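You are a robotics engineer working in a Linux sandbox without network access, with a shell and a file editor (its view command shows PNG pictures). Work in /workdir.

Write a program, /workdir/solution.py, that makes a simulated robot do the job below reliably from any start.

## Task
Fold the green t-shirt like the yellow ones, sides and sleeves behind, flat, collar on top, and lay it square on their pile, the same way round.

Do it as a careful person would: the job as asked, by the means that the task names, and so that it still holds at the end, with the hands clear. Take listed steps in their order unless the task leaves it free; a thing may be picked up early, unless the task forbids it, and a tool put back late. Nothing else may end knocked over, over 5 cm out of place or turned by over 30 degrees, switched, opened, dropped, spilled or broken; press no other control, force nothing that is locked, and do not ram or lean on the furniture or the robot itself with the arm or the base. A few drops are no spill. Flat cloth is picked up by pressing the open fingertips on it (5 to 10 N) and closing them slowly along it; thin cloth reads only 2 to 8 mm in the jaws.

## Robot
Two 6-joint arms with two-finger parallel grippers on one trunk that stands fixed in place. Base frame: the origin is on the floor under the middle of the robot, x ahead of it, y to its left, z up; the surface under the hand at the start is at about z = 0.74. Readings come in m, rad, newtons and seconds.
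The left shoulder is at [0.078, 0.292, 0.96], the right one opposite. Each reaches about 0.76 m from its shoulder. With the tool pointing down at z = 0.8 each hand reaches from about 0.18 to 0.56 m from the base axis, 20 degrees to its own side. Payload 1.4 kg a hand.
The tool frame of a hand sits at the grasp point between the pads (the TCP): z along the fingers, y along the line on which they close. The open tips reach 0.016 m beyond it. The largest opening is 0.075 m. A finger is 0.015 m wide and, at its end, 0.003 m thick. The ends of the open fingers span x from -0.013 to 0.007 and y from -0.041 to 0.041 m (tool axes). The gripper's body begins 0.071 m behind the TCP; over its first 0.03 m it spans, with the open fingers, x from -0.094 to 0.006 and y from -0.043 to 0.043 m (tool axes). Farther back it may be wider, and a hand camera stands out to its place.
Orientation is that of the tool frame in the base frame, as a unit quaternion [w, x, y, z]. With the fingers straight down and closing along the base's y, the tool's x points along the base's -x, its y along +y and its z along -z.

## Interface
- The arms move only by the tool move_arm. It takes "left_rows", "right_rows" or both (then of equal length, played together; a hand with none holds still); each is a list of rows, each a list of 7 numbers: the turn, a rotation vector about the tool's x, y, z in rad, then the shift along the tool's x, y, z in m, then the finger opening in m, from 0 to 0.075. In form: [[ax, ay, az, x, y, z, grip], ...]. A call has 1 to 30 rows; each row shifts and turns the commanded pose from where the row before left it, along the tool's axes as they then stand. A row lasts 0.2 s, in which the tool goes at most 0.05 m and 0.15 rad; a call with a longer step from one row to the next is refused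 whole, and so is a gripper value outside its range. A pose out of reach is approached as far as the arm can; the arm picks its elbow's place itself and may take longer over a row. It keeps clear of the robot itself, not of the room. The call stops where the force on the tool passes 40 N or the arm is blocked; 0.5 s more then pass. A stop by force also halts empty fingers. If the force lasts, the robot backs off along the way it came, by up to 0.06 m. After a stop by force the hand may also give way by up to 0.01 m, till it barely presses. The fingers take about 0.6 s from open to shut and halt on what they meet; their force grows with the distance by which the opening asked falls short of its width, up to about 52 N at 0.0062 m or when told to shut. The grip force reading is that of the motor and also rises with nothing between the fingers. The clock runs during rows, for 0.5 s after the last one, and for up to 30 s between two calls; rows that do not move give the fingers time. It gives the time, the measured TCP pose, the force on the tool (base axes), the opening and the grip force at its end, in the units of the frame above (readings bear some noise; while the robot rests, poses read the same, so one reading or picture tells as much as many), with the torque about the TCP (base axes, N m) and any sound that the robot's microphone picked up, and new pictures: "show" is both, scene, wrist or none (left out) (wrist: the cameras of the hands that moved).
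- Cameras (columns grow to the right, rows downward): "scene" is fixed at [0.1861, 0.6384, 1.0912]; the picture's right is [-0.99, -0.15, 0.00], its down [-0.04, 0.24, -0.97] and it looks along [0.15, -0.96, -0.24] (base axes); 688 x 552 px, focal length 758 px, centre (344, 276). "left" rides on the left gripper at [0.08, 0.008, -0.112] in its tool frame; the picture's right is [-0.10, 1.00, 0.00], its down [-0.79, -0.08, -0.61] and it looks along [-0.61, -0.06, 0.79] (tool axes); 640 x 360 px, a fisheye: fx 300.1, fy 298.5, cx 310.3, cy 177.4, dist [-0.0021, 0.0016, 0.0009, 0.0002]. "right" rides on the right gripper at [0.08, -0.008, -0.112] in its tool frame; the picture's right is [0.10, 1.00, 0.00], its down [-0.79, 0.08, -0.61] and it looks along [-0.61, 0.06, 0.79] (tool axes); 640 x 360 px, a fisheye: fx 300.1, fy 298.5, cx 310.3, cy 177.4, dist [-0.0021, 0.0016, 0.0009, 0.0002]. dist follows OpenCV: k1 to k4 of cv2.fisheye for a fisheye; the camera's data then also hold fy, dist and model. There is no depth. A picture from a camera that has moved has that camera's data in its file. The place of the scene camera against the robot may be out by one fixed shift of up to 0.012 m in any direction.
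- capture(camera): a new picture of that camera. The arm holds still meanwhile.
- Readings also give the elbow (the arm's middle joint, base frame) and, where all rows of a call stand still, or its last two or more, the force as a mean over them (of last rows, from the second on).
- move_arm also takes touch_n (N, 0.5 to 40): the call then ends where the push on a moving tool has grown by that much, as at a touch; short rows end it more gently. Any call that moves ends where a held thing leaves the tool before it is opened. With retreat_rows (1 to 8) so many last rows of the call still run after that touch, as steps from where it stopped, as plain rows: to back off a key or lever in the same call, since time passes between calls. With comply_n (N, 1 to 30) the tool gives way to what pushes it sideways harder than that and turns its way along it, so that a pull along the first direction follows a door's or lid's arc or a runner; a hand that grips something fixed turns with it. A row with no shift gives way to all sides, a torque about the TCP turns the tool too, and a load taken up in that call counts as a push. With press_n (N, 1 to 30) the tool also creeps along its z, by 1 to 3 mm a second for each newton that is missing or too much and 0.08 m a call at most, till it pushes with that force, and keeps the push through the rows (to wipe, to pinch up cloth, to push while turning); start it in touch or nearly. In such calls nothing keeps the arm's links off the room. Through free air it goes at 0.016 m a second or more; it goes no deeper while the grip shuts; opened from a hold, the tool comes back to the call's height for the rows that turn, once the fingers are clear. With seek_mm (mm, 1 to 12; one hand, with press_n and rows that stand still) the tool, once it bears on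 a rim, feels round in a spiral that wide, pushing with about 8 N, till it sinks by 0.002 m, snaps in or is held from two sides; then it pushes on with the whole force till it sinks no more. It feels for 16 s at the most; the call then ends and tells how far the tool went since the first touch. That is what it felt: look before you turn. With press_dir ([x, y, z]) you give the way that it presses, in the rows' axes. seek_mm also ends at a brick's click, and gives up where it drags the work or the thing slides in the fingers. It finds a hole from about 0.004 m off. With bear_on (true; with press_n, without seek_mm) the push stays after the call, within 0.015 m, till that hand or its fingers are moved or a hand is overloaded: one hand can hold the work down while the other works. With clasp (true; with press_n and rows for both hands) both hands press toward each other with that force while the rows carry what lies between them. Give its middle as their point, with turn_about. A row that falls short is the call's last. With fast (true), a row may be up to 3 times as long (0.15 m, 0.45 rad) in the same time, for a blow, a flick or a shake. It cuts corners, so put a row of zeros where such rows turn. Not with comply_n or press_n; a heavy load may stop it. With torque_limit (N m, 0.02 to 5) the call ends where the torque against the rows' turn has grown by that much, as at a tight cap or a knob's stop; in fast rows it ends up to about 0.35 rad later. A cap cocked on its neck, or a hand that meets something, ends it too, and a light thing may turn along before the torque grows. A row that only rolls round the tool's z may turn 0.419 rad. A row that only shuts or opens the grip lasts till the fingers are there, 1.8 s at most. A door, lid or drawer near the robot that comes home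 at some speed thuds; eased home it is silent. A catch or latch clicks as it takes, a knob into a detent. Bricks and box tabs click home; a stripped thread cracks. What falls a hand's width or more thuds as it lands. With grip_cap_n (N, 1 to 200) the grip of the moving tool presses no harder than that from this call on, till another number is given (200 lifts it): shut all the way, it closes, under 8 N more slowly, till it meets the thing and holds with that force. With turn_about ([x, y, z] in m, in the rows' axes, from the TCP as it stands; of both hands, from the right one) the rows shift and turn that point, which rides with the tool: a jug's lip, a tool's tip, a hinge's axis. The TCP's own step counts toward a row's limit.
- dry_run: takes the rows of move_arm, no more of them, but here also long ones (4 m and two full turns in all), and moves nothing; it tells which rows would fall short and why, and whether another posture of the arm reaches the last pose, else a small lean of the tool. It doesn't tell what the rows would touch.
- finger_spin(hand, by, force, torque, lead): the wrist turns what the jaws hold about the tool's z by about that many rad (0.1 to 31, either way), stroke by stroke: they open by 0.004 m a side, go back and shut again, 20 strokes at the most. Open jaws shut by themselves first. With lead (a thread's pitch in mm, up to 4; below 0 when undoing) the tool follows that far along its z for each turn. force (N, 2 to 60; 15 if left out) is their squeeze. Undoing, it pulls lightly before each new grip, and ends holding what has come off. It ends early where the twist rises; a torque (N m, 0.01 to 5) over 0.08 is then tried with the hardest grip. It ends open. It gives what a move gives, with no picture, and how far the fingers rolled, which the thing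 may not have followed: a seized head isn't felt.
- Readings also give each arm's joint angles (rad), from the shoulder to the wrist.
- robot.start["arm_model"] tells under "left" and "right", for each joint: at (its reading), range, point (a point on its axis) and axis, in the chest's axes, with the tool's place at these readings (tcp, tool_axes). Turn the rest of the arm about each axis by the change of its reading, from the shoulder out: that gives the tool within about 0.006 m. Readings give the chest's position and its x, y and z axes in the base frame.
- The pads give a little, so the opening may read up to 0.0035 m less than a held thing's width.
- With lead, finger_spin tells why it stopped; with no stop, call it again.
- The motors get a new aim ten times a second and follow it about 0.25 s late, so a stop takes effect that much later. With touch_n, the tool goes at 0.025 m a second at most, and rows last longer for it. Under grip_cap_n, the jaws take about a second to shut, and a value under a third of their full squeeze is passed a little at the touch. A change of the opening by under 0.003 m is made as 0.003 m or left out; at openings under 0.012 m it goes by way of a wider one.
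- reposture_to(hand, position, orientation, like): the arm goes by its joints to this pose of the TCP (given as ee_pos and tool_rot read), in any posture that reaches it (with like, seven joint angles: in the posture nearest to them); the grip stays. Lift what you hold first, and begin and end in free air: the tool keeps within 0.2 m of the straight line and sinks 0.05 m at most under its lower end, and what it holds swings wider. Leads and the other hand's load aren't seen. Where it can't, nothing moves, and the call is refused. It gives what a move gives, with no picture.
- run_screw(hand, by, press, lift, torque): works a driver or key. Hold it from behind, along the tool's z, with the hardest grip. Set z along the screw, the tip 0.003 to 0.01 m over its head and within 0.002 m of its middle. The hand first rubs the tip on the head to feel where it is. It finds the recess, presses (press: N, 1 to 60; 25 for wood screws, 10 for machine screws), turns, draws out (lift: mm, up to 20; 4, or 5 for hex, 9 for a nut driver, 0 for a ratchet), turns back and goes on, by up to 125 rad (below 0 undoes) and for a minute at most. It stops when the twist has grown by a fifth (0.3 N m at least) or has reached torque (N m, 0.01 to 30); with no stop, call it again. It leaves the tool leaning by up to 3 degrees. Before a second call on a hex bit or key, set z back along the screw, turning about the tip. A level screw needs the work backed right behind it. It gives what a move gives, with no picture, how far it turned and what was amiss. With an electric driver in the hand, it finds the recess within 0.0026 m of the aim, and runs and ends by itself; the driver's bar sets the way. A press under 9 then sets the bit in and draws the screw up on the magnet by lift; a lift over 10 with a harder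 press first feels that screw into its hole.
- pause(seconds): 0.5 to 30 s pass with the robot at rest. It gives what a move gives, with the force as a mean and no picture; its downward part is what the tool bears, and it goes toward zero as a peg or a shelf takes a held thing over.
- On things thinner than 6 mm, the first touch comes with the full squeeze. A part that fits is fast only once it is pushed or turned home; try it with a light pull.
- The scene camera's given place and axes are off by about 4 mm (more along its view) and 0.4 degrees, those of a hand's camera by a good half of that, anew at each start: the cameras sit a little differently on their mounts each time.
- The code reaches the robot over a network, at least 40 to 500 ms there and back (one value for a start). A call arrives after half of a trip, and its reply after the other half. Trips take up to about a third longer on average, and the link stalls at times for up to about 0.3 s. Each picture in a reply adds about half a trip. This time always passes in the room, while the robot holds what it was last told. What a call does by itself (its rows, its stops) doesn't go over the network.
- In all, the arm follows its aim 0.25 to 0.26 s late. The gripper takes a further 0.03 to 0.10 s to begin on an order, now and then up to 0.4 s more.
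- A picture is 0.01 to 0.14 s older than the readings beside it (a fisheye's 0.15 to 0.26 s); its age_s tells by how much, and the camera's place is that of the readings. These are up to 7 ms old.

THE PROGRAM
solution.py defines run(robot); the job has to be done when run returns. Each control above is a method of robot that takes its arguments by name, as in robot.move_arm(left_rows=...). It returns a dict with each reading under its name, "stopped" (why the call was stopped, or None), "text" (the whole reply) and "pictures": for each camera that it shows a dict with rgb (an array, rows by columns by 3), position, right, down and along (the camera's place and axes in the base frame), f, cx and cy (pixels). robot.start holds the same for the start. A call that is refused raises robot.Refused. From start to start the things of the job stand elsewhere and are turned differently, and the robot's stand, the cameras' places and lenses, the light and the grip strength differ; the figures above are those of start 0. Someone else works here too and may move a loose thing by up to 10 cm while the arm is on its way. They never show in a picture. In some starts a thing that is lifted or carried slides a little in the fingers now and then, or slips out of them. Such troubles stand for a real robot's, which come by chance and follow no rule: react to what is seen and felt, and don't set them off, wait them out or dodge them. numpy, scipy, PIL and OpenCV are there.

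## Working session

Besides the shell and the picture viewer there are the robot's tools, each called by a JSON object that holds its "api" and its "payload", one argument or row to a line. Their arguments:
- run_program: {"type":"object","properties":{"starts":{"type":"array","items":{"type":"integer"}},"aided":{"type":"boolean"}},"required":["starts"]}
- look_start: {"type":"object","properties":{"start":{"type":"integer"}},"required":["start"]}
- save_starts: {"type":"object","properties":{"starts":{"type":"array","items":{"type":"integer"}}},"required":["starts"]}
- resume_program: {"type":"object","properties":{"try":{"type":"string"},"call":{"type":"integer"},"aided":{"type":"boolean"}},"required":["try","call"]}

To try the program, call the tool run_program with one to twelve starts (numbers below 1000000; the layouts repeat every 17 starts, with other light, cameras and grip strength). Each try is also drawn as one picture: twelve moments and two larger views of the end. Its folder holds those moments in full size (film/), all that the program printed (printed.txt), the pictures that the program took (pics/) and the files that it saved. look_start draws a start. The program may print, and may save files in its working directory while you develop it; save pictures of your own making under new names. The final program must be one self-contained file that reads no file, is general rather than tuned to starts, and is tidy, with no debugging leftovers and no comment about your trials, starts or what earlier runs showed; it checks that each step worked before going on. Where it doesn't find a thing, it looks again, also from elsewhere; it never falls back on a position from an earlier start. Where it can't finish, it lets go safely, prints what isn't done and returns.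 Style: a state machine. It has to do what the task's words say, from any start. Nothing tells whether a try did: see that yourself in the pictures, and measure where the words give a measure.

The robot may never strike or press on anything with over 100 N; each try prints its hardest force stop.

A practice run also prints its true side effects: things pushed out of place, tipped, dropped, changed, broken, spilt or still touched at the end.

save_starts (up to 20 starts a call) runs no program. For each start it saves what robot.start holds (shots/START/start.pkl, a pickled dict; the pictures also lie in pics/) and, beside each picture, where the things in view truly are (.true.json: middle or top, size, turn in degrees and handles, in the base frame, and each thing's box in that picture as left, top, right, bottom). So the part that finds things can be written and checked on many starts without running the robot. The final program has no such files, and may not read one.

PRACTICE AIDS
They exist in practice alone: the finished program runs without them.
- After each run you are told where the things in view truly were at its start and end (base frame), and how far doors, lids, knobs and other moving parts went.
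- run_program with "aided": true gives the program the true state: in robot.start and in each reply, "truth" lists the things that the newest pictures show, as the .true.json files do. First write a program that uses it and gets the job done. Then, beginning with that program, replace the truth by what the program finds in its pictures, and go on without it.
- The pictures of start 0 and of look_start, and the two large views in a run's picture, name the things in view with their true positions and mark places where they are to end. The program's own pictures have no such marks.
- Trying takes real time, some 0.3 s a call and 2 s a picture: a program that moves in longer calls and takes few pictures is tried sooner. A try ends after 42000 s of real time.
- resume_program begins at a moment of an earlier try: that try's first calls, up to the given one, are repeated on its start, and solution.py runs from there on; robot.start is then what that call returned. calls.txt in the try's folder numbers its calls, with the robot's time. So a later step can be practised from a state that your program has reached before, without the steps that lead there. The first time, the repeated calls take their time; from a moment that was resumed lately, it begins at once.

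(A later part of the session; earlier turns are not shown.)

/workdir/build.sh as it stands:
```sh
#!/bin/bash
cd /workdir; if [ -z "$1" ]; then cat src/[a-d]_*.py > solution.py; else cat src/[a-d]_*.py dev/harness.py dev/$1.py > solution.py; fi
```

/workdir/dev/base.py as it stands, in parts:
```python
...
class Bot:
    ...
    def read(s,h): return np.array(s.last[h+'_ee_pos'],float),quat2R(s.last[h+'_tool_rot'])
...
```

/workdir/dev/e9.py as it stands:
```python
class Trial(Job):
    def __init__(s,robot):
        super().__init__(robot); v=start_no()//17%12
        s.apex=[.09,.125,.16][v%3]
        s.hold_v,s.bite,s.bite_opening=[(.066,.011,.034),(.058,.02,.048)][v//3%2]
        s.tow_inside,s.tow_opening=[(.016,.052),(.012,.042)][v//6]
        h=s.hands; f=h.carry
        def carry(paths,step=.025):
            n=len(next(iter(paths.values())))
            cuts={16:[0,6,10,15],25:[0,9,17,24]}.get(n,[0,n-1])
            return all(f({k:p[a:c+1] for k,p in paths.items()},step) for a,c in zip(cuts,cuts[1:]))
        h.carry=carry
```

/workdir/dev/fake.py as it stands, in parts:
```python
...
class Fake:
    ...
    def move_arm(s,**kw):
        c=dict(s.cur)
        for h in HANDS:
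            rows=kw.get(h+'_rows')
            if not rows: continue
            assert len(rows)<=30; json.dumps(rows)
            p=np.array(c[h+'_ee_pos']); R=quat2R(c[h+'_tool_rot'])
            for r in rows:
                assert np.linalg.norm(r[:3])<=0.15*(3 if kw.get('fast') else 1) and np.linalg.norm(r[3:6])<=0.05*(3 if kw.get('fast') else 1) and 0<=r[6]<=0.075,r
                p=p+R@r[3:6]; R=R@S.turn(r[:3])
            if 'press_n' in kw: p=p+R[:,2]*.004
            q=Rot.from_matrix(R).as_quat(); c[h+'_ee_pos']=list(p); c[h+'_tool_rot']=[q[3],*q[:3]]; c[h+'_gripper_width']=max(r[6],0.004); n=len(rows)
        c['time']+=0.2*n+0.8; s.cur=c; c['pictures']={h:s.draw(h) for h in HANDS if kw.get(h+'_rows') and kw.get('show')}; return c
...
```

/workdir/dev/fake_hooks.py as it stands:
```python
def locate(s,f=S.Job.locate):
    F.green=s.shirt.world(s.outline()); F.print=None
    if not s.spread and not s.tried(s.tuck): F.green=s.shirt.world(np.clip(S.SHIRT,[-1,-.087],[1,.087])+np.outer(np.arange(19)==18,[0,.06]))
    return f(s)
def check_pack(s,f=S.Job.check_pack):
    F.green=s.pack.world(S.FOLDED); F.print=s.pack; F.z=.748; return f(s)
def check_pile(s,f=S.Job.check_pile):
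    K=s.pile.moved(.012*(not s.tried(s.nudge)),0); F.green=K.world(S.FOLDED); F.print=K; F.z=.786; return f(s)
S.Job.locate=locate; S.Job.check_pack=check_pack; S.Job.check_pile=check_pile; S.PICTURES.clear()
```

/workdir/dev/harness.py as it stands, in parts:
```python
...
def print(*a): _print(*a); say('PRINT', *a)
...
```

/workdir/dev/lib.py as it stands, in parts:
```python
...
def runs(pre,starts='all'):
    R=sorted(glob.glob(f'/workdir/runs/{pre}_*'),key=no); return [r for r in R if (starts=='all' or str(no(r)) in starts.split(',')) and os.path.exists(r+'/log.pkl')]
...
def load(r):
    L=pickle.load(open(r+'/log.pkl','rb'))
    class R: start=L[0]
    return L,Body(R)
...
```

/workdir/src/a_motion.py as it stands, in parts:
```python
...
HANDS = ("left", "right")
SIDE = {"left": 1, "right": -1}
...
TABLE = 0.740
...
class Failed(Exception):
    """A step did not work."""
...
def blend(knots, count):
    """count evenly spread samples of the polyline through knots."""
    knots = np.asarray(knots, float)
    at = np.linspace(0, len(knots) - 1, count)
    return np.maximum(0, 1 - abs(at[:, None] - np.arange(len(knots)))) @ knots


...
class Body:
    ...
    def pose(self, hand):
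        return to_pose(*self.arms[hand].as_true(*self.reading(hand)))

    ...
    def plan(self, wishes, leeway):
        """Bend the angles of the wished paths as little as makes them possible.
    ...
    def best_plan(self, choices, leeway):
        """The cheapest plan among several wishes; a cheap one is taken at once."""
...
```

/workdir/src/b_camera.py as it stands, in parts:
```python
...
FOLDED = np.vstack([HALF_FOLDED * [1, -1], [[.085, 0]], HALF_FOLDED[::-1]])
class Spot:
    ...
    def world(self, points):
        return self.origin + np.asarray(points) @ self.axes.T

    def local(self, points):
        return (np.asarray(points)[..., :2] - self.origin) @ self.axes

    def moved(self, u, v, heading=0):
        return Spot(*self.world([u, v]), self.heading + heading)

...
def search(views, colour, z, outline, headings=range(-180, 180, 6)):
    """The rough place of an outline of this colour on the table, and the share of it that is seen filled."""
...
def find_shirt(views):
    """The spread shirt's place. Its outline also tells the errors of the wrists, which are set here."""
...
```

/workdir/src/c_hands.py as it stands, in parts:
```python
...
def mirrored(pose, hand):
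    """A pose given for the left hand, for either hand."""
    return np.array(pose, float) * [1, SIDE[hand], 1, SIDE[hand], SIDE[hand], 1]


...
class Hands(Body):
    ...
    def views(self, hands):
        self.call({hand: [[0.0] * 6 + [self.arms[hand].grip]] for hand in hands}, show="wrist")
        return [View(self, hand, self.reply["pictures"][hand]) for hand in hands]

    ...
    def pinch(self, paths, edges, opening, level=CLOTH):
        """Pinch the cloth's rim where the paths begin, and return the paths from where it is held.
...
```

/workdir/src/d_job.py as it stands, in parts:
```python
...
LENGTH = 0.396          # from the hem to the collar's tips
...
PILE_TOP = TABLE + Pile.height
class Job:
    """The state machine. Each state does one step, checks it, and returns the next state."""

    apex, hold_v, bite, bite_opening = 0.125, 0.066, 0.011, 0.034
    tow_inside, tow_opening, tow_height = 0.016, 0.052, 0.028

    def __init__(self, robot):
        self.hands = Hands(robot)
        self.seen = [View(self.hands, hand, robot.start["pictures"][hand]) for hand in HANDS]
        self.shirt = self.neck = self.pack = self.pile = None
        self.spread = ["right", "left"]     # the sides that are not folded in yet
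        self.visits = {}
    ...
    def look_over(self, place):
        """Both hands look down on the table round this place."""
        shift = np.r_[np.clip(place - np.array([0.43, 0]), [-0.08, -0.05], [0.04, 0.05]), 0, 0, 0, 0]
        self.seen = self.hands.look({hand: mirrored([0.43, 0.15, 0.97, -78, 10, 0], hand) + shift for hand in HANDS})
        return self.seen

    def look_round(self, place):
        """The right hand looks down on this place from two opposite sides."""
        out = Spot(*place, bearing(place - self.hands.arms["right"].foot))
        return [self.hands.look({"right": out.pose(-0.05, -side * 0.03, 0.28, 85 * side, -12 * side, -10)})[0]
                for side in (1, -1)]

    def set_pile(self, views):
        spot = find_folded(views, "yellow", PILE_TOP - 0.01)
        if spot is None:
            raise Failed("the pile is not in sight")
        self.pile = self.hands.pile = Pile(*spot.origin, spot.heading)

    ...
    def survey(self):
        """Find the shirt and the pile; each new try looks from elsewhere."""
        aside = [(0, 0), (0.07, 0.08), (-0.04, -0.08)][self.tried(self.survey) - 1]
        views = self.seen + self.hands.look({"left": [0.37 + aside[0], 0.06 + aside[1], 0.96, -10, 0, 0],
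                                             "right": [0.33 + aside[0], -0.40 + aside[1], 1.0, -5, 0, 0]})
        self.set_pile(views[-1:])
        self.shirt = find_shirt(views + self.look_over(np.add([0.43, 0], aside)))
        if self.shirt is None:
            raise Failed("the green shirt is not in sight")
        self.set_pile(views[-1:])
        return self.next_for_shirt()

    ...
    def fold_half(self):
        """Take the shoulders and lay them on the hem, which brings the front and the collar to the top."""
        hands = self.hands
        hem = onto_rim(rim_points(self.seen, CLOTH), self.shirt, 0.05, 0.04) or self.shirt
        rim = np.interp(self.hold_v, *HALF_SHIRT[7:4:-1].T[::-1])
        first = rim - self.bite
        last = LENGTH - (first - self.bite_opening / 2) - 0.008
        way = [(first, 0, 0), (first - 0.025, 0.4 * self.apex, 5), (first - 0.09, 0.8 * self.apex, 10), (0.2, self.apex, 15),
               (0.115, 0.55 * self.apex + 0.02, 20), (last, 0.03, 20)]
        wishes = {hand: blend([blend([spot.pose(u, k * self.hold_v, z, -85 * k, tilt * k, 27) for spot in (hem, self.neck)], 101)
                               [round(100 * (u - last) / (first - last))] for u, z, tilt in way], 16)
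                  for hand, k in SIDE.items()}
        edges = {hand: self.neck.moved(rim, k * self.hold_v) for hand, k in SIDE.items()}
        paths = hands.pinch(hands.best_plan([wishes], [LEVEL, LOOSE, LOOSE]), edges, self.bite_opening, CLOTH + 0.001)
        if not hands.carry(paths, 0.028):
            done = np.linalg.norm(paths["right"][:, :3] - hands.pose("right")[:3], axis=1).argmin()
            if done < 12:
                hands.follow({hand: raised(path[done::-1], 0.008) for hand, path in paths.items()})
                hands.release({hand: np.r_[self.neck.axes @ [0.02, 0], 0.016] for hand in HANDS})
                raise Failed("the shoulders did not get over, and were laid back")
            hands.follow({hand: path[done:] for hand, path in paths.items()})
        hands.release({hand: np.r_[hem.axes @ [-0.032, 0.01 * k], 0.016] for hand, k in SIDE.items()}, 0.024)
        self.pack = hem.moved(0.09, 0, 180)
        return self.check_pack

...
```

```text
18 fold_side1.pinch.press n=3 t=26.8 rt=4 | l [271,-144,740,4,0,-6] d[0,0,0] F[0,1,0] w=28.0/0 | r [535,-223,740,-29,0,6] d[0,0,0] F[0,-1,0] w=28.0/0
19 fold_side1.pinch.press n=3 t=28.2 rt=4 | l [270,-144,736,4,0,-6] d[0,0,0] F[0,1,0] w=28.0/0 | r [535,-223,736,-29,0,6] d[0,0,0] F[0,-1,0] w=28.0/0
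20 fold_side1.pinch.still n=1 t=29.2 rt=4 | l [270,-144,736,4,0,-6] d[0,0,4] F[0,1,0] w=4.0/0 | r [535,-223,736,-29,0,6] d[0,0,4] F[0,-1,0] w=4.0/0
21 fold_side1.carry n=13 t=32.6 rt=4 | l [271,-57,760,0,-13,-4] d[0,0,4] F[0,1,0] w=4.0/0 | r [537,12,764,22,2,21] d[0,0,4] F[0,-1,0] w=4.0/0
22 fold_side1.release.still n=1 t=33.6 rt=4 | l [271,-57,760,0,-13,-4] d[0,0,4] F[0,1,0] w=20.0/0 | r [537,12,764,22,2,21] d[0,0,4] F[0,-1,0] w=20.0/0
  COST fold_side1.release 0.4
23 fold_side1.release n=3 t=35.0 rt=4 | l [272,-27,810,0,-13,1] d[0,0,4] F[0,1,0] w=20.0/0 | r [536,42,814,23,5,26] d[0,0,4] F[0,-1,0] w=20.0/0
  COST check_shirt2 0.0
24 check_shirt2.go n=6 t=37.0 rt=4 | l [448,150,974,-78,10,0] d[0,0,4] F[0,1,0] w=75.0/0 | r [447,-150,974,78,-10,0] d[0,0,4] F[0,-1,0] w=75.0/0
25 check_shirt2.views n=1 t=38.0 rt=4 | l [448,150,974,-78,10,0] d[0,0,2] F[0,1,0] w=75.0/0 | r [447,-150,974,78,-10,0] d[0,0,2] F[0,-1,0] w=75.0/0
  COST fold_side2.best_plan 3.2
  KNOW shirt <0.246,-0.001,0.0> neck None pack None pile <0.351,-0.472,-174.3> bulge None
26 fold_side2.pinch.go n=8 t=40.4 rt=5 | l [533,221,784,36,0,7] d[0,0,2] F[0,1,0] w=28.0/0 | r [270,142,784,0,0,-4] d[0,0,2] F[0,-1,0] w=28.0/0
27 fold_side2.pinch.views n=1 t=41.4 rt=5 | l [533,221,784,36,0,7] d[0,0,1] F[0,1,0] w=28.0/0 | r [270,142,784,0,0,-4] d[0,0,1] F[0,-1,0] w=28.0/0
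28 fold_side2.pinch.press n=3 t=42.8 rt=6 | l [532,221,748,36,0,7] d[0,0,1] F[0,1,0] w=28.0/0 | r [270,142,748,0,0,-4] d[0,0,1] F[0,-1,0] w=28.0/0
29 fold_side2.pinch.press n=5 t=44.6 rt=6 | l [533,221,744,36,0,7] d[0,0,-3] F[0,1,0] w=28.0/0 | r [270,142,744,0,0,-4] d[0,0,-3] F[0,-1,0] w=28.0/0
30 fold_side2.pinch.press n=3 t=46.0 rt=6 | l [533,221,740,36,0,7] d[0,0,0] F[0,1,0] w=28.0/0 | r [270,142,740,0,0,-4] d[0,0,0] F[0,-1,0] w=28.0/0
31 fold_side2.pinch.press n=3 t=47.4 rt=6 | l [534,222,736,36,0,7] d[0,0,0] F[0,1,0] w=28.0/0 | r [270,142,736,0,0,-4] d[0,0,0] F[0,-1,0] w=28.0/0
32 fold_side2.pinch.still n=1 t=48.4 rt=6 | l [534,222,736,36,0,7] d[0,0,4] F[0,1,0] w=4.0/0 | r [270,142,736,0,0,-4] d[0,0,4] F[0,-1,0] w=4.0/0
33 fold_side2.carry n=13 t=51.8 rt=6 | l [536,-13,764,3,-11,16] d[0,0,4] F[0,1,0] w=4.0/0 | r [270,55,760,2,10,-4] d[0,0,4] F[0,-1,0] w=4.0/0
34 fold_side2.release.still n=1 t=52.8 rt=6 | l [536,-13,764,3,-11,16] d[0,0,4] F[0,1,0] w=20.0/0 | r [270,55,760,2,10,-4] d[0,0,4] F[0,-1,0] w=20.0/0
  COST fold_side2.release 0.8
35 fold_side2.release n=3 t=54.2 rt=6 | l [536,-44,814,4,-17,17] d[0,0,4] F[0,1,0] w=20.0/0 | r [270,25,810,-1,10,1] d[0,0,4] F[0,-1,0] w=20.0/0
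  COST check_strip1 0.0
36 check_strip1.go n=7 t=56.4 rt=6 | l [446,149,974,-78,10,0] d[0,0,4] F[0,1,0] w=75.0/0 | r [446,-151,974,78,-10,0] d[0,0,4] F[0,-1,0] w=75.0/0
37 check_strip1.views n=1 t=57.4 rt=6 | l [446,149,974,-78,10,0] d[0,0,2] F[0,1,0] w=75.0/0 | r [446,-151,974,78,-10,0] d[0,0,2] F[0,-1,0] w=75.0/0
  COST tuck1.best_plan 0.1
  KNOW shirt <0.245,-0.002,0.1> neck <0.246,-0.002,-0.0> pack None pile <0.351,-0.472,-174.3> bulge [0.009 0.147]
38 tuck1.go n=5 t=59.2 rt=7 | r [360,-330,932,0,0,0] d[0,0,2] F[0,-1,0] w=75.0/0
39 tuck1.pinch.go n=5 t=61.0 rt=7 | l [273,130,784,1,0,-3] d[0,0,2] F[0,1,0] w=28.0/0
40 tuck1.pinch.views n=1 t=62.0 rt=7 | l [273,130,784,1,0,-3] d[0,0,1] F[0,1,0] w=28.0/0
41 tuck1.pinch.press n=3 t=63.4 rt=7 | l [273,131,748,1,0,-3] d[0,0,1] F[0,1,0] w=28.0/0
42 tuck1.pinch.press n=5 t=65.2 rt=7 | l [273,131,744,1,0,-3] d[0,0,-3] F[0,1,0] w=28.0/0
43 tuck1.pinch.press n=3 t=66.6 rt=7 | l [273,131,740,1,0,-3] d[0,0,0] F[0,1,0] w=28.0/0
44 tuck1.pinch.press n=3 t=68.0 rt=7 | l [273,131,736,1,0,-3] d[0,0,0] F[0,1,0] w=28.0/0
45 tuck1.pinch.still n=1 t=69.0 rt=7 | l [273,131,736,1,0,-3] d[0,0,4] F[0,1,0] w=4.0/0
46 tuck1.carry n=5 t=70.8 rt=7 | l [273,56,762,1,16,-3] d[0,0,4] F[0,1,0] w=4.0/0
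47 tuck1.release.still n=1 t=71.8 rt=7 | l [273,56,762,1,16,-3] d[0,0,4] F[0,1,0] w=20.0/0
  COST tuck1.release 0.0
48 tuck1.release n=3 t=73.2 rt=7 | l [273,26,812,1,16,-3] d[0,0,4] F[0,1,0] w=20.0/0
  COST check_strip2 0.0
49 check_strip2.go n=6 t=75.2 rt=7 | l [446,148,974,-78,10,0] d[0,0,4] F[0,1,0] w=75.0/0 | r [445,-152,971,78,-10,0] d[0,0,1] F[0,-1,0] w=75.0/0
50 check_strip2.views n=1 t=76.2 rt=7 | l [446,148,974,-78,10,0] d[0,0,2] F[0,1,0] w=75.0/0 | r [445,-152,971,78,-10,0] d[0,0,1] F[0,-1,0] w=75.0/0
  COST fold_half1.best_plan 4.9
  KNOW shirt <0.244,-0.003,0.0> neck <0.245,-0.004,0.1> pack None pile <0.351,-0.472,-174.3> bulge [0.256 0.09 ]
51 fold_half1.pinch.go n=5 t=78.0 rt=8 | l [618,63,785,-74,0,43] d[0,0,2] F[0,1,0] w=34.0/0 | r [618,-69,784,74,0,42] d[0,0,1] F[0,-1,0] w=34.0/0
52 fold_half1.pinch.views n=1 t=79.0 rt=8 | l [618,63,785,-74,0,43] d[0,0,1] F[0,1,0] w=34.0/0 | r [618,-69,784,74,0,42] d[0,0,0] F[0,-1,0] w=34.0/0
53 fold_half1.pinch.press n=3 t=80.4 rt=8 | l [611,66,754,-74,0,43] d[0,0,1] F[0,1,0] w=34.0/0 | r [612,-72,753,74,0,42] d[0,0,0] F[0,-1,0] w=34.0/0
54 fold_half1.pinch.press n=5 t=82.2 rt=8 | l [612,63,751,-74,0,43] d[1,-3,-2] F[0,1,0] w=34.0/0 | r [612,-69,750,74,0,42] d[1,3,-3] F[0,-1,0] w=34.0/0
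55 fold_half1.pinch.press n=3 t=83.6 rt=8 | l [613,60,748,-74,0,43] d[0,0,0] F[0,1,0] w=34.0/0 | r [613,-66,747,74,0,42] d[0,0,0] F[0,-1,0] w=34.0/0
56 fold_half1.pinch.press n=3 t=85.0 rt=8 | l [614,58,745,-74,0,43] d[0,0,0] F[0,1,0] w=34.0/0 | r [614,-64,744,74,0,42] d[0,0,0] F[0,-1,0] w=34.0/0
57 fold_half1.pinch.still n=1 t=86.0 rt=8 | l [614,58,745,-74,0,43] d[-1,2,3] F[0,1,0] w=4.0/0 | r [614,-64,744,74,0,42] d[-1,-2,3] F[0,-1,0] w=4.0/0
58 fold_half1.carry n=5 t=87.8 rt=8 | l [521,65,815,-79,10,36] d[-1,2,3] F[0,1,0] w=4.0/0 | r [522,-72,815,79,-10,36] d[-1,-2,3] F[0,-1,0] w=4.0/0
59 fold_half1.carry n=5 t=89.6 rt=8 | l [409,65,827,-82,17,35] d[-1,2,3] F[0,1,0] w=4.0/0 | r [410,-72,826,82,-17,35] d[-1,-2,3] F[0,-1,0] w=4.0/0
60 fold_half1.carry n=6 t=91.6 rt=8 | l [269,65,773,-84,20,35] d[-1,2,3] F[0,1,0] w=4.0/0 | r [269,-72,773,84,-20,35] d[-1,-2,3] F[0,-1,0] w=4.0/0
61 fold_half1.release.still n=1 t=92.6 rt=8 | l [269,65,773,-84,20,35] d[-1,2,3] F[0,1,0] w=24.0/0 | r [269,-72,773,84,-20,35] d[-1,-2,3] F[0,-1,0] w=24.0/0
  COST fold_half1.release 3.2
62 fold_half1.release n=4 t=94.2 rt=8 | l [236,77,823,-89,13,31] d[-1,2,3] F[0,1,0] w=24.0/0 | r [236,-84,822,89,-13,31] d[-1,-2,3] F[0,-1,0] w=24.0/0
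  KNOW shirt <0.244,-0.003,0.0> neck <0.245,-0.004,0.1> pack <0.334,-0.003,180.0> pile <0.351,-0.472,-174.3> bulge [0.256 0.09 ]
63 check_pack1.go n=7 t=96.4 rt=8 | l [359,332,933,0,0,0] d[-1,2,3] F[0,1,0] w=24.0/0
  COST check_pack1 0.0
64 check_pack1.go n=9 t=99.0 rt=8 | r [292,-475,1023,54,-12,-10] d[-1,-2,3] F[0,-1,0] w=75.0/0
65 check_pack1.views n=1 t=100.0 rt=8 | r [292,-475,1023,54,-12,-10] d[0,-1,2] F[0,-1,0] w=75.0/0
  COST check_pack1 0.0
66 check_pack1.go n=11 t=103.0 rt=8 | r [323,-422,1022,-116,12,-10] d[0,-1,2] F[0,-1,0] w=75.0/0
67 check_pack1.views n=1 t=104.0 rt=8 | r [323,-422,1022,-116,12,-10] d[0,-1,1] F[0,-1,0] w=75.0/0
  COST check_pack1 0.0
  KNOW shirt <0.244,-0.003,0.0> neck <0.245,-0.004,0.1> pack <0.334,-0.003,180.0> pile <0.321,-0.476,7.1> bulge [0.256 0.09 ]
68 check_pack1.go n=16 t=108.0 rt=9 | r [322,-61,1021,132,-12,-10] d[0,-1,1] F[0,-1,0] w=75.0/0
69 check_pack1.views n=1 t=109.0 rt=9 | r [322,-61,1021,132,-12,-10] d[0,0,0] F[0,-1,0] w=75.0/0
  COST check_pack1 0.0
70 check_pack1.go n=11 t=112.0 rt=9 | r [278,-20,1020,-38,12,-10] d[0,0,0] F[0,-1,0] w=75.0/0
71 check_pack1.views n=1 t=113.0 rt=9 | r [278,-20,1020,-38,12,-10] d[0,0,0] F[0,-1,0] w=75.0/0
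  COST tow1.best_plan 0.0
  KNOW shirt <0.244,-0.003,0.0> neck <0.245,-0.004,0.1> pack <0.334,-0.004,-179.8> pile <0.321,-0.476,7.1> bulge [0.256 0.09 ]
72 tow1.pinch.go n=10 t=115.8 rt=9 | r [404,58,788,118,0,8] d[0,0,0] F[0,-1,0] w=52.0/0
73 tow1.pinch.views n=1 t=116.8 rt=9 | r [404,58,788,118,0,8] d[0,0,0] F[0,-1,0] w=52.0/0
74 tow1.pinch.press n=3 t=118.2 rt=9 | r [405,58,753,118,0,8] d[0,0,0] F[0,-1,0] w=52.0/0
75 tow1.pinch.press n=5 t=120.0 rt=9 | r [405,59,749,118,0,8] d[0,0,-4] F[0,-1,0] w=52.0/0
76 tow1.pinch.press n=3 t=121.4 rt=9 | r [405,59,746,118,0,8] d[0,0,0] F[0,-1,0] w=52.0/0
77 tow1.pinch.press n=3 t=122.8 rt=9 | r [405,60,742,118,0,8] d[0,0,0] F[0,-1,0] w=52.0/0
78 tow1.pinch.still n=1 t=123.8 rt=9 | r [405,60,742,118,0,8] d[0,-1,4] F[0,-1,0] w=4.0/0
  COST tow1 6.1
79 tow1.carry n=15 t=127.6 rt=9 | r [572,-165,769,44,-5,16] d[0,-1,4] F[0,-1,0] w=4.0/0
80 tow1.carry n=13 t=131.0 rt=9 | r [430,-392,813,-22,10,10] d[0,-1,4] F[0,-1,0] w=4.0/0
81 tow1.carry n=11 t=134.0 rt=9 | r [253,-554,801,-43,13,9] d[0,-1,4] F[0,-1,0] w=4.0/0
  KNOW shirt <0.244,-0.003,0.0> neck <0.245,-0.004,0.1> pack <0.316,-0.482,-353.0> pile <0.321,-0.476,7.1> bulge [0.256 0.09 ]
82 tow1.release.still n=1 t=135.0 rt=9 | r [253,-554,801,-43,13,9] d[0,-1,4] F[0,-1,0] w=35.0/0
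  COST tow1.release 0.0
83 tow1.release n=3 t=136.4 rt=9 | r [227,-585,847,-43,13,9] d[0,-1,4] F[0,-1,0] w=35.0/0
  COST check_pile1 0.0
84 check_pile1.go n=7 t=138.6 rt=9 | r [263,-473,1024,51,-12,-10] d[0,-1,4] F[0,-1,0] w=75.0/0
85 check_pile1.views n=1 t=139.6 rt=9 | r [263,-473,1024,51,-12,-10] d[0,0,2] F[0,-1,0] w=75.0/0
  COST check_pile1 0.0
86 check_pile1.go n=11 t=142.6 rt=9 | r [297,-423,1022,-119,12,-10] d[0,0,2] F[0,-1,0] w=75.0/0
87 check_pile1.views n=1 t=143.6 rt=10 | r [297,-423,1022,-119,12,-10] d[0,0,1] F[0,-1,0] w=75.0/0
PRINT Done: the shirt lies on the pile, folded to 17 by 19 cm.
  KNOW shirt <0.244,-0.003,0.0> neck <0.245,-0.004,0.1> pack <0.329,-0.475,7.1> pile <0.321,-0.476,7.1> bulge [0.256 0.09 ]
88  n=8 t=146.0 rt=10 | l [360,331,932,0,0,0] d[0,1,2] F[0,1,0] w=75.0/0 | r [360,-330,931,0,0,0] d[0,0,1] F[0,-1,0] w=75.0/0
real	0m10.794s
user	0m10.209s
sys	0m0.639s
```

```bash
cd /workdir/dev; export OMP_NUM_THREADS=1
cat > c8.py <<'E'
from lib import *
exec(open('../src/c_hands.py').read())
L,b=load(runs('010')[0])
for x in (.60,.62):
  for hv in (.058,.066,.074):
    print(x,hv,[ (P['left'][0,3:].round(0).tolist(),round(c)) for be in (0,25,45) for P,c in [b.plan({h:mirrored([x,hv,TABLE,-90+be,0,15],h)[None] for h in HANDS},[[6,1.2,15]])]])
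for x in (.27,.24):
  for hv in (.058,.066,.074):
    print(x,hv,[ (P['left'][0,3:].round(0).tolist(),round(c)) for be in (-10,10,30) for P,c in [b.plan({h:mirrored([x,hv,TABLE+.03,-90+be,20,15],h)[None] for h in HANDS},[[6,10,15]])]])
E
python c8.py; grep -h -A1 "half press\|half fold" ../runs/008_start{206,345,253}/say.txt | cut -c1-190
```

```text
0.6 0.058 [([-82.0, 1.0, 43.0], 11), ([-65.0, -0.0, 36.0], 4), ([-45.0, -0.0, 32.0], 5)]
0.6 0.066 [([-82.0, 0.0, 43.0], 11), ([-65.0, -0.0, 31.0], 2), ([-45.0, -0.0, 32.0], 3)]
0.6 0.074 [([-83.0, 0.0, 43.0], 10), ([-64.0, 0.0, 29.0], 2), ([-45.0, -0.0, 26.0], 1)]
0.62 0.058 [([-74.0, 1.0, 43.0], 23), ([-63.0, 0.0, 37.0], 4), ([-45.0, -0.0, 35.0], 5)]
0.62 0.066 [([-75.0, 1.0, 43.0], 21), ([-63.0, 0.0, 36.0], 4), ([-45.0, -0.0, 32.0], 3)]
0.62 0.074 [([-75.0, 1.0, 43.0], 20), ([-63.0, 0.0, 35.0], 4), ([-45.0, 0.0, 30.0], 2)]
0.27 0.058 [([-101.0, 19.0, 33.0], 3), ([-82.0, 20.0, 40.0], 6), ([-63.0, 8.0, 38.0], 9)]
0.27 0.066 [([-102.0, 17.0, 20.0], 3), ([-81.0, 20.0, 35.0], 4), ([-64.0, 13.0, 37.0], 7)]
0.27 0.074 [([-100.0, 18.0, 24.0], 1), ([-81.0, 19.0, 30.0], 2), ([-64.0, 16.0, 11.0], 11)]
0.24 0.058 [([-100.0, 14.0, 35.0], 4), ([-84.0, 5.0, 54.0], 13), ([-70.0, -7.0, 39.0], 24)]
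0.24 0.066 [([-100.0, 13.0, 30.0], 3), ([-84.0, 5.0, 33.0], 8), ([-65.0, -0.0, 14.0], 22)]
0.24 0.074 [([-100.0, 11.0, 27.0], 3), ([-82.0, 4.0, 28.0], 7), ([-62.0, 7.0, 4.0], 23)]
34 half press n=6 t=47.1 rt=1507 | l [223,39,758,-83,0,37] d[3,-10,-1] F[-1,2,4] w=32.0/0 | r [237,-79,755,98,-1,37] d[1,12,-4] F[-1,-1,1] w=32.0/0
35 half shut n=1 t=48.3 rt=1571 | l [224,38,758,-83,0,37] d[3,-4,8] F[0,1,2] w=1.8/54 | r [238,-78,755,98,-1,37] d[2,4,8] F[1,-1,1] w=0.0/41
36 half fold n=18 t=52.7 rt=1810 | l [580,79,778,-82,7,37] d[-1,2,6] F[-4,1,1] w=1.8/54 | r [594,-27,789,97,-11,38] d[1,10,17] F[-4,0,0] w=0.0/41
37 half open n=1 t=54.0 rt=1879 | l [582,78,779,-83,8,37] d[2,1,7] F[-4,0,1] w=23.9/0 | r [596,-27,790,98,-12,38] d[2,10,17] F[-4,-1,0] w=23.9/0
--
42 half press n=6 t=62.8 rt=2130 | l [240,74,759,-92,0,35] d[0,3,1] F[1,6,12] w=32.3/0 | r [238,-64,755,90,0,37] d[2,6,-3] F[-1,-1,1] w=32.5/0
43 half shut n=6 t=65.1 rt=2196 | l [239,72,760,-92,0,36] d[-1,2,3] F[1,0,-1] w=0.0/36 | r [240,-63,756,90,-1,37] d[3,1,6] F[-2,-1,1] w=0.0/34
44 half fold n=18 t=69.6 rt=2256 | l [599,37,780,-94,13,36] d[-2,-3,8] F[-3,1,0] w=0.0/37 | r [597,-66,783,87,-7,39] d[0,9,11] F[-4,0,0] w=0.0/33
45 half open n=1 t=70.9 rt=2259 | l [600,37,780,-94,14,36] d[0,-4,8] F[1,0,0] w=24.0/0 | r [599,-66,782,87,-7,39] d[2,9,10] F[2,0,0] w=24.0/0
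--
34 half press n=6 t=57.9 rt=2139 | l [210,89,760,-105,2,44] d[4,-10,3] F[-2,3,6] w=32.8/0 | r [199,-29,754,117,1,48] d[-4,14,-2] F[0,0,2] w=31.6/0
35 half shut n=6 t=60.3 rt=2235 | l [213,88,761,-105,2,45] d[7,-6,10] F[0,2,6] w=2.0/54 | r [198,-29,753,117,1,47] d[2,4,8] F[0,-1,1] w=0.0/41
36 half fold n=18 t=64.9 rt=2402 | l [558,24,791,-97,10,35] d[-2,-9,19] F[-3,1,1] w=2.0/54 | r [550,-77,783,93,-10,37] d[-3,5,11] F[-3,0,0] w=0.0/42
37 half open n=1 t=66.4 rt=2457 | l [561,23,792,-97,11,35] d[0,-9,19] F[-1,1,0] w=24.0/0 | r [553,-77,784,93,-10,37] d[0,5,11] F[-4,-1,1] w=24.0/0
```

```bash
cd /workdir; python - <<'E'
s=open('src/d_job.py').read()
s=s.replace('''        self.set_pile(views[-1:])
        self.shirt = find_shirt(views + self.look_over(np.add([0.43, 0], aside)))
        if self.shirt is None:
            raise Failed("the green shirt is not in sight")
        self.set_pile(views[-1:])
''','''        rough, score = search(views, "yellow", PILE_TOP - 0.01, FOLDED)
        if score < 0.2:
            raise Failed("the pile is not in sight")
        pile_views = self.look_round(rough.origin)
        self.shirt = find_shirt(views + self.look_over(np.add([0.43, 0], aside)))
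        if self.shirt is None:
            raise Failed("the green shirt is not in sight")
        self.set_pile(pile_views)
''')
a=s.index("        rim = np.interp(self.hold_v"); b=s.index("        paths = hands.pinch(hands.best_plan([wishes]")
s=s[:a]+'''        edges = {hand: self.neck.moved(0.3854 - 0.418 * (self.hold_v - 0.064), k * self.hold_v, k * self.splay) for hand, k in SIDE.items()}
        wishes = {}
        for hand, k in SIDE.items():
            first = edges[hand].pose(-self.bite, 0, 0, -90 * k, 0, 20)
            u, v = self.neck.local(edges[hand].world([-self.bite - self.bite_opening / 2, 0]))
            last = hem.pose(LENGTH - u - 0.008, self.neck.local(first[:2])[1], 0.03, -95 * k, 20 * k, 25)
            wishes[hand] = first + np.outer(blend([[0], [0.07], [0.26], [0.5], [0.77], [1]], 16), last - first)
            wishes[hand][:, 2] += self.apex * blend([0, 0.4, 0.76, 0.88, 0.52, 0], 16)
'''+s[b:]
s=s.replace("apex, hold_v, bite, bite_opening = 0.125, 0.066, 0.011, 0.034","apex, hold_v, splay, bite, bite_opening = 0.125, 0.075, 30, 0.011, 0.034")
open('src/d_job.py','w').write(s)
s=open('dev/e9.py').read()
s=s.replace("s.hold_v,s.bite,s.bite_opening=[(.066,.011,.034),(.058,.02,.048)][v//3%2]","s.hold_v,s.splay,s.bite,s.bite_opening=[(.074,25,.011,.034),(.080,45,.012,.038),(.074,25,.018,.046),(.078,35,.013,.04)][v//3]")
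s=s.replace("[(.016,.052),(.012,.042)][v//6]","[(.016,.052),(.012,.042)][v%2]")
open('dev/e9.py','w').write(s)
s=open('dev/fake.py').read()
s=s.replace("            if 'press_n' in kw: p=p+R[:,2]*.004","            if 'press_n' in kw: p=p+R[:,2]*.004; c[h+'_wrist_force']=[0,0,7.]")
open('dev/fake.py','w').write(s)
E
./build.sh e9; export OMP_NUM_THREADS=1; (python dev/fake.py 3060 3079 3097 3115 3133 3152 3170 3188 3206 | grep -v ^Done > /tmp/a.txt &  python dev/fake.py 3224 3244 3263 1 6 12 13 15 | grep -v ^Done > /tmp/b.txt; wait); cat /tmp/a.txt /tmp/b.txt | sed 's/PRINT Done: the shirt lies on the pile//'; for k in 3206 3224 3244 3263; do grep -A1 "tow1.carry" /tmp/fake/start$k/say.txt | cut -c1-130; done
```

```text
3060 0 t=136 cpu=15 [', folded to 17 by 19 cm.'] 
3079 2 t=127 cpu=15 [', folded to 17 by 19 cm.'] 
3097 3 t=137 cpu=11 [', folded to 17 by 19 cm.'] 
3115 4 t=135 cpu=12 [', folded to 17 by 19 cm.'] 
3133 5 t=136 cpu=12 [', folded to 17 by 19 cm.'] 
3152 7 t=136 cpu=13 [', folded to 17 by 19 cm.'] 
3170 8 t=137 cpu=10 [', folded to 17 by 19 cm.'] 
3188 9 t=136 cpu=9 [', folded to 17 by 19 cm.'] tow1:19.0
3206 10 t=138 cpu=9 [', folded to 17 by 19 cm.'] tow1:13.0
3224 11 t=138 cpu=15 [', folded to 17 by 19 cm.'] 
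3244 14 t=153 cpu=17 [', folded to 17 by 19 cm.'] tow1:12.7
3263 16 t=138 cpu=12 [', folded to 17 by 19 cm.'] 
1 1 t=137 cpu=11 [', folded to 17 by 19 cm.'] 
6 6 t=143 cpu=12 [', folded to 17 by 19 cm.'] fold_half1.release:15.2 tow1.release:inf
12 12 t=136 cpu=11 [', folded to 17 by 19 cm.'] 
13 13 t=137 cpu=11 [', folded to 17 by 19 cm.'] 
15 15 t=136 cpu=9 [', folded to 17 by 19 cm.'] 
71 tow1.carry n=13 t=119.8 rt=9 | r [615,-91,769,57,-13,24] d[0,-1,4] F[0,0,7] w=4.0/0
72 tow1.carry n=12 t=123.0 rt=9 | r [534,-318,813,-9,6,15] d[0,-1,4] F[0,0,7] w=4.0/0
73 tow1.carry n=11 t=126.0 rt=9 | r [320,-328,801,-70,11,11] d[0,-1,4] F[0,0,7] w=4.0/0
  KNOW shirt <0.244,0.019,-0.4> neck <0.245,0.018,-0.1> pack <0.410,-0.292,-19.9> pile <0.417,-0.290,-20.0> bulge [0.084 0.091]
71 tow1.carry n=16 t=118.8 rt=14 | r [620,-194,769,39,-12,17] d[0,-1,4] F[0,0,7] w=4.0/0
72 tow1.carry n=15 t=122.6 rt=14 | r [510,-475,812,-20,8,8] d[0,-1,4] F[0,0,7] w=4.0/0
73 tow1.carry n=13 t=126.0 rt=14 | r [252,-469,801,-85,12,7] d[0,-1,4] F[0,0,7] w=4.0/0
  KNOW shirt <0.241,-0.002,-0.2> neck <0.242,-0.002,-0.2> pack <0.353,-0.458,-34.7> pile <0.361,-0.458,-34.8> bulge [0.068 0.091]
71 tow1.carry n=16 t=119.2 rt=15 | r [641,-169,769,47,-10,32] d[0,-1,4] F[0,0,7] w=4.0/0
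72 tow1.carry n=14 t=122.8 rt=15 | r [628,-459,813,-4,1,32] d[0,-1,4] F[0,0,7] w=4.0/0
73 tow1.carry n=12 t=126.0 rt=15 | r [388,-485,801,-74,9,20] d[0,-1,4] F[0,0,7] w=4.0/0
  KNOW shirt <0.245,-0.003,-0.0> neck <0.245,-0.004,0.1> pack <0.479,-0.456,-23.5> pile <0.487,-0.454,-24.0> bulge [0.303 0.09 ]
71 tow1.carry n=15 t=119.2 rt=11 | r [637,-154,769,51,-10,30] d[0,-1,4] F[0,0,7] w=4.0/0
72 tow1.carry n=14 t=122.8 rt=11 | r [604,-434,813,-2,3,21] d[0,-1,4] F[0,0,7] w=4.0/0
73 tow1.carry n=12 t=126.0 rt=11 | r [387,-547,801,-54,10,14] d[0,-1,4] F[0,0,7] w=4.0/0
  KNOW shirt <0.244,-0.002,-0.2> neck <0.244,-0.003,-0.0> pack <0.468,-0.489,-3.8> pile <0.475,-0.484,-4.0> bulge [ 0.016 -0.091]
```

{"api": "run_program", "payload": {
  "starts": [3060,3079,3097,3115,3133,3152,3170,3188,3206,3224,3244,3263],
  "aided": true
}}

```text
start 3060: the program ran to its end; ended at 105 s after 60 calls; force stops 0; side effects: none; picture: runs/014_start3060/film.png
truly, at the start (base frame, m): green t-shirt middle [0.392, 0.003, 0.742], its own corners (two of the hem, then the upper outer ends) [[0.2, -0.163, 0.742], [0.175, 0.137, 0.742], [0.474, 0.241, 0.743], [0.511, -0.218, 0.743]], the middle of its top edge [0.571, 0.018, 0.742], 100% lying open; folded yellow t-shirt middle [0.371, -0.377, 0.77], turned -84.0 degrees; folded yellow t-shirt middle [0.377, -0.369, 0.75], turned -87.0 degrees
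truly, at the end (base frame, m): green t-shirt middle [0.42, 0.002, 0.747], its own corners (two of the hem, then the upper outer ends) [[0.221, -0.038, 0.757], [0.229, 0.024, 0.756], [0.506, -0.037, 0.754], [0.511, 0.055, 0.752]], the middle of its top edge [0.6, 0.005, 0.742], 55% lying open; folded yellow t-shirt middle [0.371, -0.377, 0.77], turned -84.0 degrees; folded yellow t-shirt middle [0.377, -0.369, 0.75], turned -87.0 degrees
fold_half: the cloth's edge is not where it was
fold_half: the cloth's edge is not where it was
fold_half: the cloth's edge is not where it was
fold_half: the cloth's edge is not where it was
Not done: gave up at the step 'fold_half' (the cloth's edge is not where it was).

start 3079: the program ran to its end; ended at 144 s after 60 calls; force stops 0; side effects: none; picture: runs/014_start3079/film.png
truly, at the start (base frame, m): green t-shirt middle [0.443, 0.014, 0.742], its own corners (two of the hem, then the upper outer ends) [[0.256, -0.159, 0.742], [0.222, 0.14, 0.743], [0.518, 0.254, 0.743], [0.569, -0.204, 0.743]], the middle of its top edge [0.622, 0.034, 0.742], 100% lying open; folded yellow t-shirt middle [0.356, -0.458, 0.77], turned -82.0 degrees; folded yellow t-shirt middle [0.361, -0.449, 0.75], turned -85.0 degrees
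truly, at the end (base frame, m): green t-shirt middle [0.427, 0.008, 0.747], its own corners (two of the hem, then the upper outer ends) [[0.232, -0.04, 0.758], [0.23, 0.033, 0.752], [0.542, -0.014, 0.753], [0.499, 0.054, 0.758]], the middle of its top edge [0.606, 0.025, 0.742], 55% lying open; folded yellow t-shirt middle [0.356, -0.458, 0.77], turned -82.0 degrees; folded yellow t-shirt middle [0.361, -0.449, 0.75], turned -85.0 degrees
fold_side: the cloth's edge is not where it was
fold_half: the cloth's edge is not where it was
fold_half: the cloth's edge is not where it was
fold_half: the cloth's edge is not where it was
fold_half: the cloth's edge is not where it was
Not done: gave up at the step 'fold_half' (the cloth's edge is not where it was).

start 3097: the program ran to its end; ended at 204 s after 111 calls; force stops 0; side effects: none; picture: runs/014_start3097/film.png
truly, at the start (base frame, m): green t-shirt middle [0.45, 0.024, 0.742], its own corners (two of the hem, then the upper outer ends) [[0.278, -0.163, 0.742], [0.22, 0.132, 0.742], [0.505, 0.269, 0.743], [0.593, -0.183, 0.743]], the middle of its top edge [0.626, 0.059, 0.742], 100% lying open
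truly, at the end (base frame, m): green t-shirt middle [0.474, -0.442, 0.789], its own corners (two of the hem, then the upper outer ends) [[0.55, -0.403, 0.788], [0.557, -0.475, 0.79], [0.493, -0.447, 0.786], [0.471, -0.397, 0.789]], the middle of its top edge [0.567, -0.413, 0.78], 30% lying open; folded yellow t-shirt middle [0.47, -0.476, 0.77], turned -80.0 degrees; folded yellow t-shirt middle [0.488, -0.445, 0.75], turned -79.0 degrees
fold_half: the cloth's edge is not where it was
Not done: gave up at the step 'nudge' (the cloth's edge is not where it was).

start 3115: the program ran to its end; ended at 160 s after 80 calls; force stops 0; side effects: none; picture: runs/014_start3115/film.png
truly, at the start (base frame, m): green t-shirt middle [0.407, 0.011, 0.742], its own corners (two of the hem, then the upper outer ends) [[0.191, -0.124, 0.742], [0.214, 0.176, 0.742], [0.525, 0.233, 0.743], [0.49, -0.227, 0.743]], the middle of its top edge [0.586, -0.003, 0.742], 100% lying open; folded yellow t-shirt middle [0.327, -0.398, 0.77], turned -76.0 degrees; folded yellow t-shirt middle [0.331, -0.388, 0.75], turned -79.0 degrees
truly, at the end (base frame, m): green t-shirt middle [0.436, -0.001, 0.746], its own corners (two of the hem, then the upper outer ends) [[0.242, -0.05, 0.752], [0.244, 0.033, 0.752], [0.549, -0.021, 0.757], [0.52, 0.024, 0.745]], the middle of its top edge [0.613, -0.003, 0.742], 60% lying open; folded yellow t-shirt middle [0.327, -0.398, 0.77], turned -76.0 degrees; folded yellow t-shirt middle [0.331, -0.388, 0.75], turned -79.0 degrees
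fold_half: the cloth's edge is not where it was
tuck: the cloth's edge is not where it was
tuck: the cloth's edge is not where it was
fold_half: the cloth's edge is not where it was
fold_half: the cloth's edge is not where it was
fold_half: the cloth's edge is not where it was
Not done: gave up at the step 'fold_half' (the cloth's edge is not where it was).

start 3133: the program ran to its end; ended at 98 s after 60 calls; force stops 0; side effects: none; picture: runs/014_start3133/film.png
truly, at the start (base frame, m): green t-shirt middle [0.466, -0.083, 0.742], its own corners (two of the hem, then the upper outer ends) [[0.275, -0.25, 0.742], [0.248, 0.05, 0.743], [0.546, 0.156, 0.743], [0.587, -0.303, 0.743]], the middle of its top edge [0.645, -0.067, 0.742], 100% lying open; folded yellow t-shirt middle [0.414, -0.454, 0.77], turned -63.0 degrees; folded yellow t-shirt middle [0.415, -0.445, 0.75], turned -66.0 degrees
truly, at the end (base frame, m): green t-shirt middle [0.438, -0.012, 0.747], its own corners (two of the hem, then the upper outer ends) [[0.247, -0.079, 0.763], [0.244, 0.024, 0.752], [0.546, -0.035, 0.756], [0.516, 0.033, 0.755]], the middle of its top edge [0.618, -0.016, 0.742], 57% lying open; folded yellow t-shirt middle [0.414, -0.454, 0.77], turned -63.0 degrees; folded yellow t-shirt middle [0.415, -0.445, 0.75], turned -66.0 degrees
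fold_half: the cloth's edge is not where it was
fold_half: the cloth's edge is not where it was
fold_half: the cloth's edge is not where it was
fold_half: the cloth's edge is not where it was
Not done: gave up at the step 'fold_half' (the cloth's edge is not where it was).

start 3152: the program ran to its end; ended at 147 s after 67 calls; force stops 0; side effects: none; picture: runs/014_start3152/film.png
truly, at the start (base frame, m): green t-shirt middle [0.439, 0.062, 0.742], its own corners (two of the hem, then the upper outer ends) [[0.318, -0.161, 0.742], [0.19, 0.111, 0.742], [0.433, 0.313, 0.743], [0.629, -0.104, 0.743]], the middle of its top edge [0.602, 0.138, 0.742], 100% lying open; folded yellow t-shirt middle [0.379, -0.352, 0.77], turned -63.0 degrees; folded yellow t-shirt middle [0.381, -0.344, 0.75], turned -65.0 degrees
truly, at the end (base frame, m): green t-shirt middle [0.446, 0.002, 0.747], its own corners (two of the hem, then the upper outer ends) [[0.252, -0.046, 0.755], [0.266, 0.033, 0.759], [0.537, -0.034, 0.761], [0.536, 0.041, 0.75]], the middle of its top edge [0.621, 0.008, 0.742], 57% lying open; folded yellow t-shirt middle [0.379, -0.352, 0.77], turned -63.0 degrees; folded yellow t-shirt middle [0.381, -0.344, 0.75], turned -65.0 degrees
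fold_half: the cloth's edge is not where it was
fold_half: the cloth's edge is not where it was
fold_half: the cloth's edge is not where it was
fold_half: the cloth's edge is not where it was
Not done: gave up at the step 'fold_half' (the cloth's edge is not where it was).

start 3170: the program ran to its end; ended at 220 s after 117 calls; force stops 0; side effects: none; picture: runs/014_start3170/film.png
truly, at the start (base frame, m): green t-shirt middle [0.491, -0.088, 0.742], its own corners (two of the hem, then the upper outer ends) [[0.313, -0.271, 0.742], [0.264, 0.026, 0.743], [0.552, 0.156, 0.743], [0.628, -0.299, 0.743]], the middle of its top edge [0.668, -0.058, 0.742], 100% lying open; folded yellow t-shirt middle [0.373, -0.429, 0.77], turned -98.0 degrees; folded yellow t-shirt middle [0.377, -0.425, 0.75], turned -101.0 degrees
truly, at the end (base frame, m): green t-shirt middle [0.355, -0.438, 0.791], its own corners (two of the hem, then the upper outer ends) [[0.469, -0.415, 0.804], [0.444, -0.509, 0.795], [0.378, -0.396, 0.789], [0.358, -0.488, 0.795]], the middle of its top edge [0.437, -0.452, 0.786], 30% lying open; folded yellow t-shirt middle [0.37, -0.43, 0.77], turned -99.0 degrees; folded yellow t-shirt middle [0.375, -0.426, 0.75], turned -102.0 degrees
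fold_half: the cloth's edge is not where it was
fold_half: the cloth's edge is not where it was
Not done: gave up at the step 'nudge' (the cloth's edge is not where it was).

start 3188: the program ran to its end; ended at 177 s after 75 calls; force stops 0; side effects: none; picture: runs/014_start3188/film.png
truly, at the start (base frame, m): green t-shirt middle [0.528, 0.131, 0.742], its own corners (two of the hem, then the upper outer ends) [[0.356, -0.057, 0.742], [0.297, 0.239, 0.742], [0.582, 0.377, 0.743], [0.672, -0.075, 0.743]], the middle of its top edge [0.704, 0.167, 0.742], 100% lying open; folded yellow t-shirt middle [0.39, -0.283, 0.77], turned -69.0 degrees; folded yellow t-shirt middle [0.392, -0.273, 0.75], turned -72.0 degrees
truly, at the end (base frame, m): green t-shirt middle [0.432, 0.068, 0.747], its own corners (two of the hem, then the upper outer ends) [[0.237, 0.017, 0.751], [0.233, 0.091, 0.76], [0.542, 0.054, 0.759], [0.534, 0.099, 0.754]], the middle of its top edge [0.606, 0.087, 0.742], 57% lying open; folded yellow t-shirt middle [0.39, -0.283, 0.77], turned -69.0 degrees; folded yellow t-shirt middle [0.392, -0.273, 0.75], turned -72.0 degrees
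fold_side: a hand did not get down to the cloth
fold_half: the cloth's edge is not where it was
fold_half: the cloth's edge is not where it was
fold_half: the cloth's edge is not where it was
fold_half: the cloth's edge is not where it was
Not done: gave up at the step 'fold_half' (the cloth's edge is not where it was).

start 3206: the program ran to its end; ended at 146 s after 71 calls; force stops 0; side effects: none; picture: runs/014_start3206/film.png
truly, at the start (base frame, m): green t-shirt middle [0.559, 0.112, 0.742], its own corners (two of the hem, then the upper outer ends) [[0.447, -0.116, 0.742], [0.308, 0.152, 0.743], [0.543, 0.363, 0.743], [0.755, -0.045, 0.743]], the middle of its top edge [0.719, 0.195, 0.742], 100% lying open; folded yellow t-shirt middle [0.418, -0.289, 0.77], turned -110.0 degrees; folded yellow t-shirt middle [0.421, -0.287, 0.75], turned -113.0 degrees
truly, at the end (base frame, m): green t-shirt middle [0.444, 0.041, 0.746], its own corners (two of the hem, then the upper outer ends) [[0.247, -0.006, 0.754], [0.245, 0.117, 0.756], [0.546, 0.014, 0.759], [0.542, 0.096, 0.749]], the middle of its top edge [0.621, 0.042, 0.742], 56% lying open; folded yellow t-shirt middle [0.418, -0.289, 0.77], turned -110.0 degrees; folded yellow t-shirt middle [0.421, -0.287, 0.75], turned -113.0 degrees
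fold_half: the cloth's edge is not where it was
fold_half: the cloth's edge is not where it was
fold_half: the cloth's edge is not where it was
fold_half: the cloth's edge is not where it was
Not done: gave up at the step 'fold_half' (the cloth's edge is not where it was).

start 3224: the program ran to its end; ended at 240 s after 117 calls; force stops 0; side effects: none; picture: runs/014_start3224/film.png
truly, at the start (base frame, m): green t-shirt middle [0.474, -0.097, 0.742], its own corners (two of the hem, then the upper outer ends) [[0.296, -0.279, 0.742], [0.247, 0.018, 0.742], [0.536, 0.146, 0.743], [0.611, -0.308, 0.743]], the middle of its top edge [0.651, -0.068, 0.742], 100% lying open; folded yellow t-shirt middle [0.362, -0.458, 0.77], turned -125.0 degrees; folded yellow t-shirt middle [0.363, -0.454, 0.75], turned -128.0 degrees
truly, at the end (base frame, m): green t-shirt middle [0.359, -0.468, 0.789], its own corners (two of the hem, then the upper outer ends) [[0.455, -0.511, 0.77], [0.387, -0.566, 0.782], [0.386, -0.46, 0.786], [0.379, -0.488, 0.789]], the middle of its top edge [0.417, -0.529, 0.781], 31% lying open; folded yellow t-shirt middle [0.333, -0.458, 0.77], turned -136.0 degrees; folded yellow t-shirt middle [0.358, -0.454, 0.75], turned -129.0 degrees
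fold_half: the cloth's edge is not where it was
fold_half: the cloth's edge is not where it was
Not done: gave up at the step 'nudge' (the cloth's edge is not where it was).

start 3244: the program ran to its end; ended at 105 s after 66 calls; force stops 0; side effects: none; picture: runs/014_start3244/film.png
truly, at the start (base frame, m): green t-shirt middle [0.423, 0.011, 0.742], its own corners (two of the hem, then the upper outer ends) [[0.19, -0.091, 0.742], [0.256, 0.203, 0.742], [0.572, 0.214, 0.743], [0.471, -0.236, 0.743]], the middle of its top edge [0.598, -0.028, 0.742], 100% lying open; folded yellow t-shirt middle [0.488, -0.454, 0.77], turned -114.0 degrees; folded yellow t-shirt middle [0.49, -0.452, 0.75], turned -116.0 degrees
truly, at the end (base frame, m): green t-shirt middle [0.434, 0.0, 0.747], its own corners (two of the hem, then the upper outer ends) [[0.237, -0.036, 0.751], [0.241, 0.038, 0.754], [0.546, -0.016, 0.761], [0.55, 0.023, 0.749]], the middle of its top edge [0.611, -0.004, 0.742], 58% lying open; folded yellow t-shirt middle [0.488, -0.454, 0.77], turned -114.0 degrees; folded yellow t-shirt middle [0.49, -0.452, 0.75], turned -116.0 degrees
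fold_half: the cloth's edge is not where it was
fold_half: the cloth's edge is not where it was
fold_half: the cloth's edge is not where it was
fold_half: the cloth's edge is not where it was
Not done: gave up at the step 'fold_half' (the cloth's edge is not where it was).

start 3263: the program ran to its end; ended at 228 s after 117 calls; force stops 0; side effects: none; picture: runs/014_start3263/film.png
truly, at the start (base frame, m): green t-shirt middle [0.512, -0.01, 0.742], its own corners (two of the hem, then the upper outer ends) [[0.324, -0.182, 0.742], [0.292, 0.118, 0.742], [0.588, 0.229, 0.743], [0.636, -0.229, 0.743]], the middle of its top edge [0.691, 0.009, 0.742], 100% lying open; folded yellow t-shirt middle [0.476, -0.484, 0.77], turned -94.0 degrees
truly, at the end (base frame, m): green t-shirt middle [0.467, -0.494, 0.772], its own corners (two of the hem, then the upper outer ends) [[0.55, -0.49, 0.769], [0.527, -0.569, 0.768], [0.503, -0.523, 0.765], [0.506, -0.506, 0.766]], the middle of its top edge [0.563, -0.509, 0.762], 30% lying open; folded yellow t-shirt middle [0.292, -0.473, 0.761], turned -148.0 degrees; folded yellow t-shirt middle [0.459, -0.49, 0.75], turned -103.0 degrees
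fold_half: the cloth's edge is not where it was
Not done: gave up at the step 'nudge' (the cloth's edge is not where it was).
```

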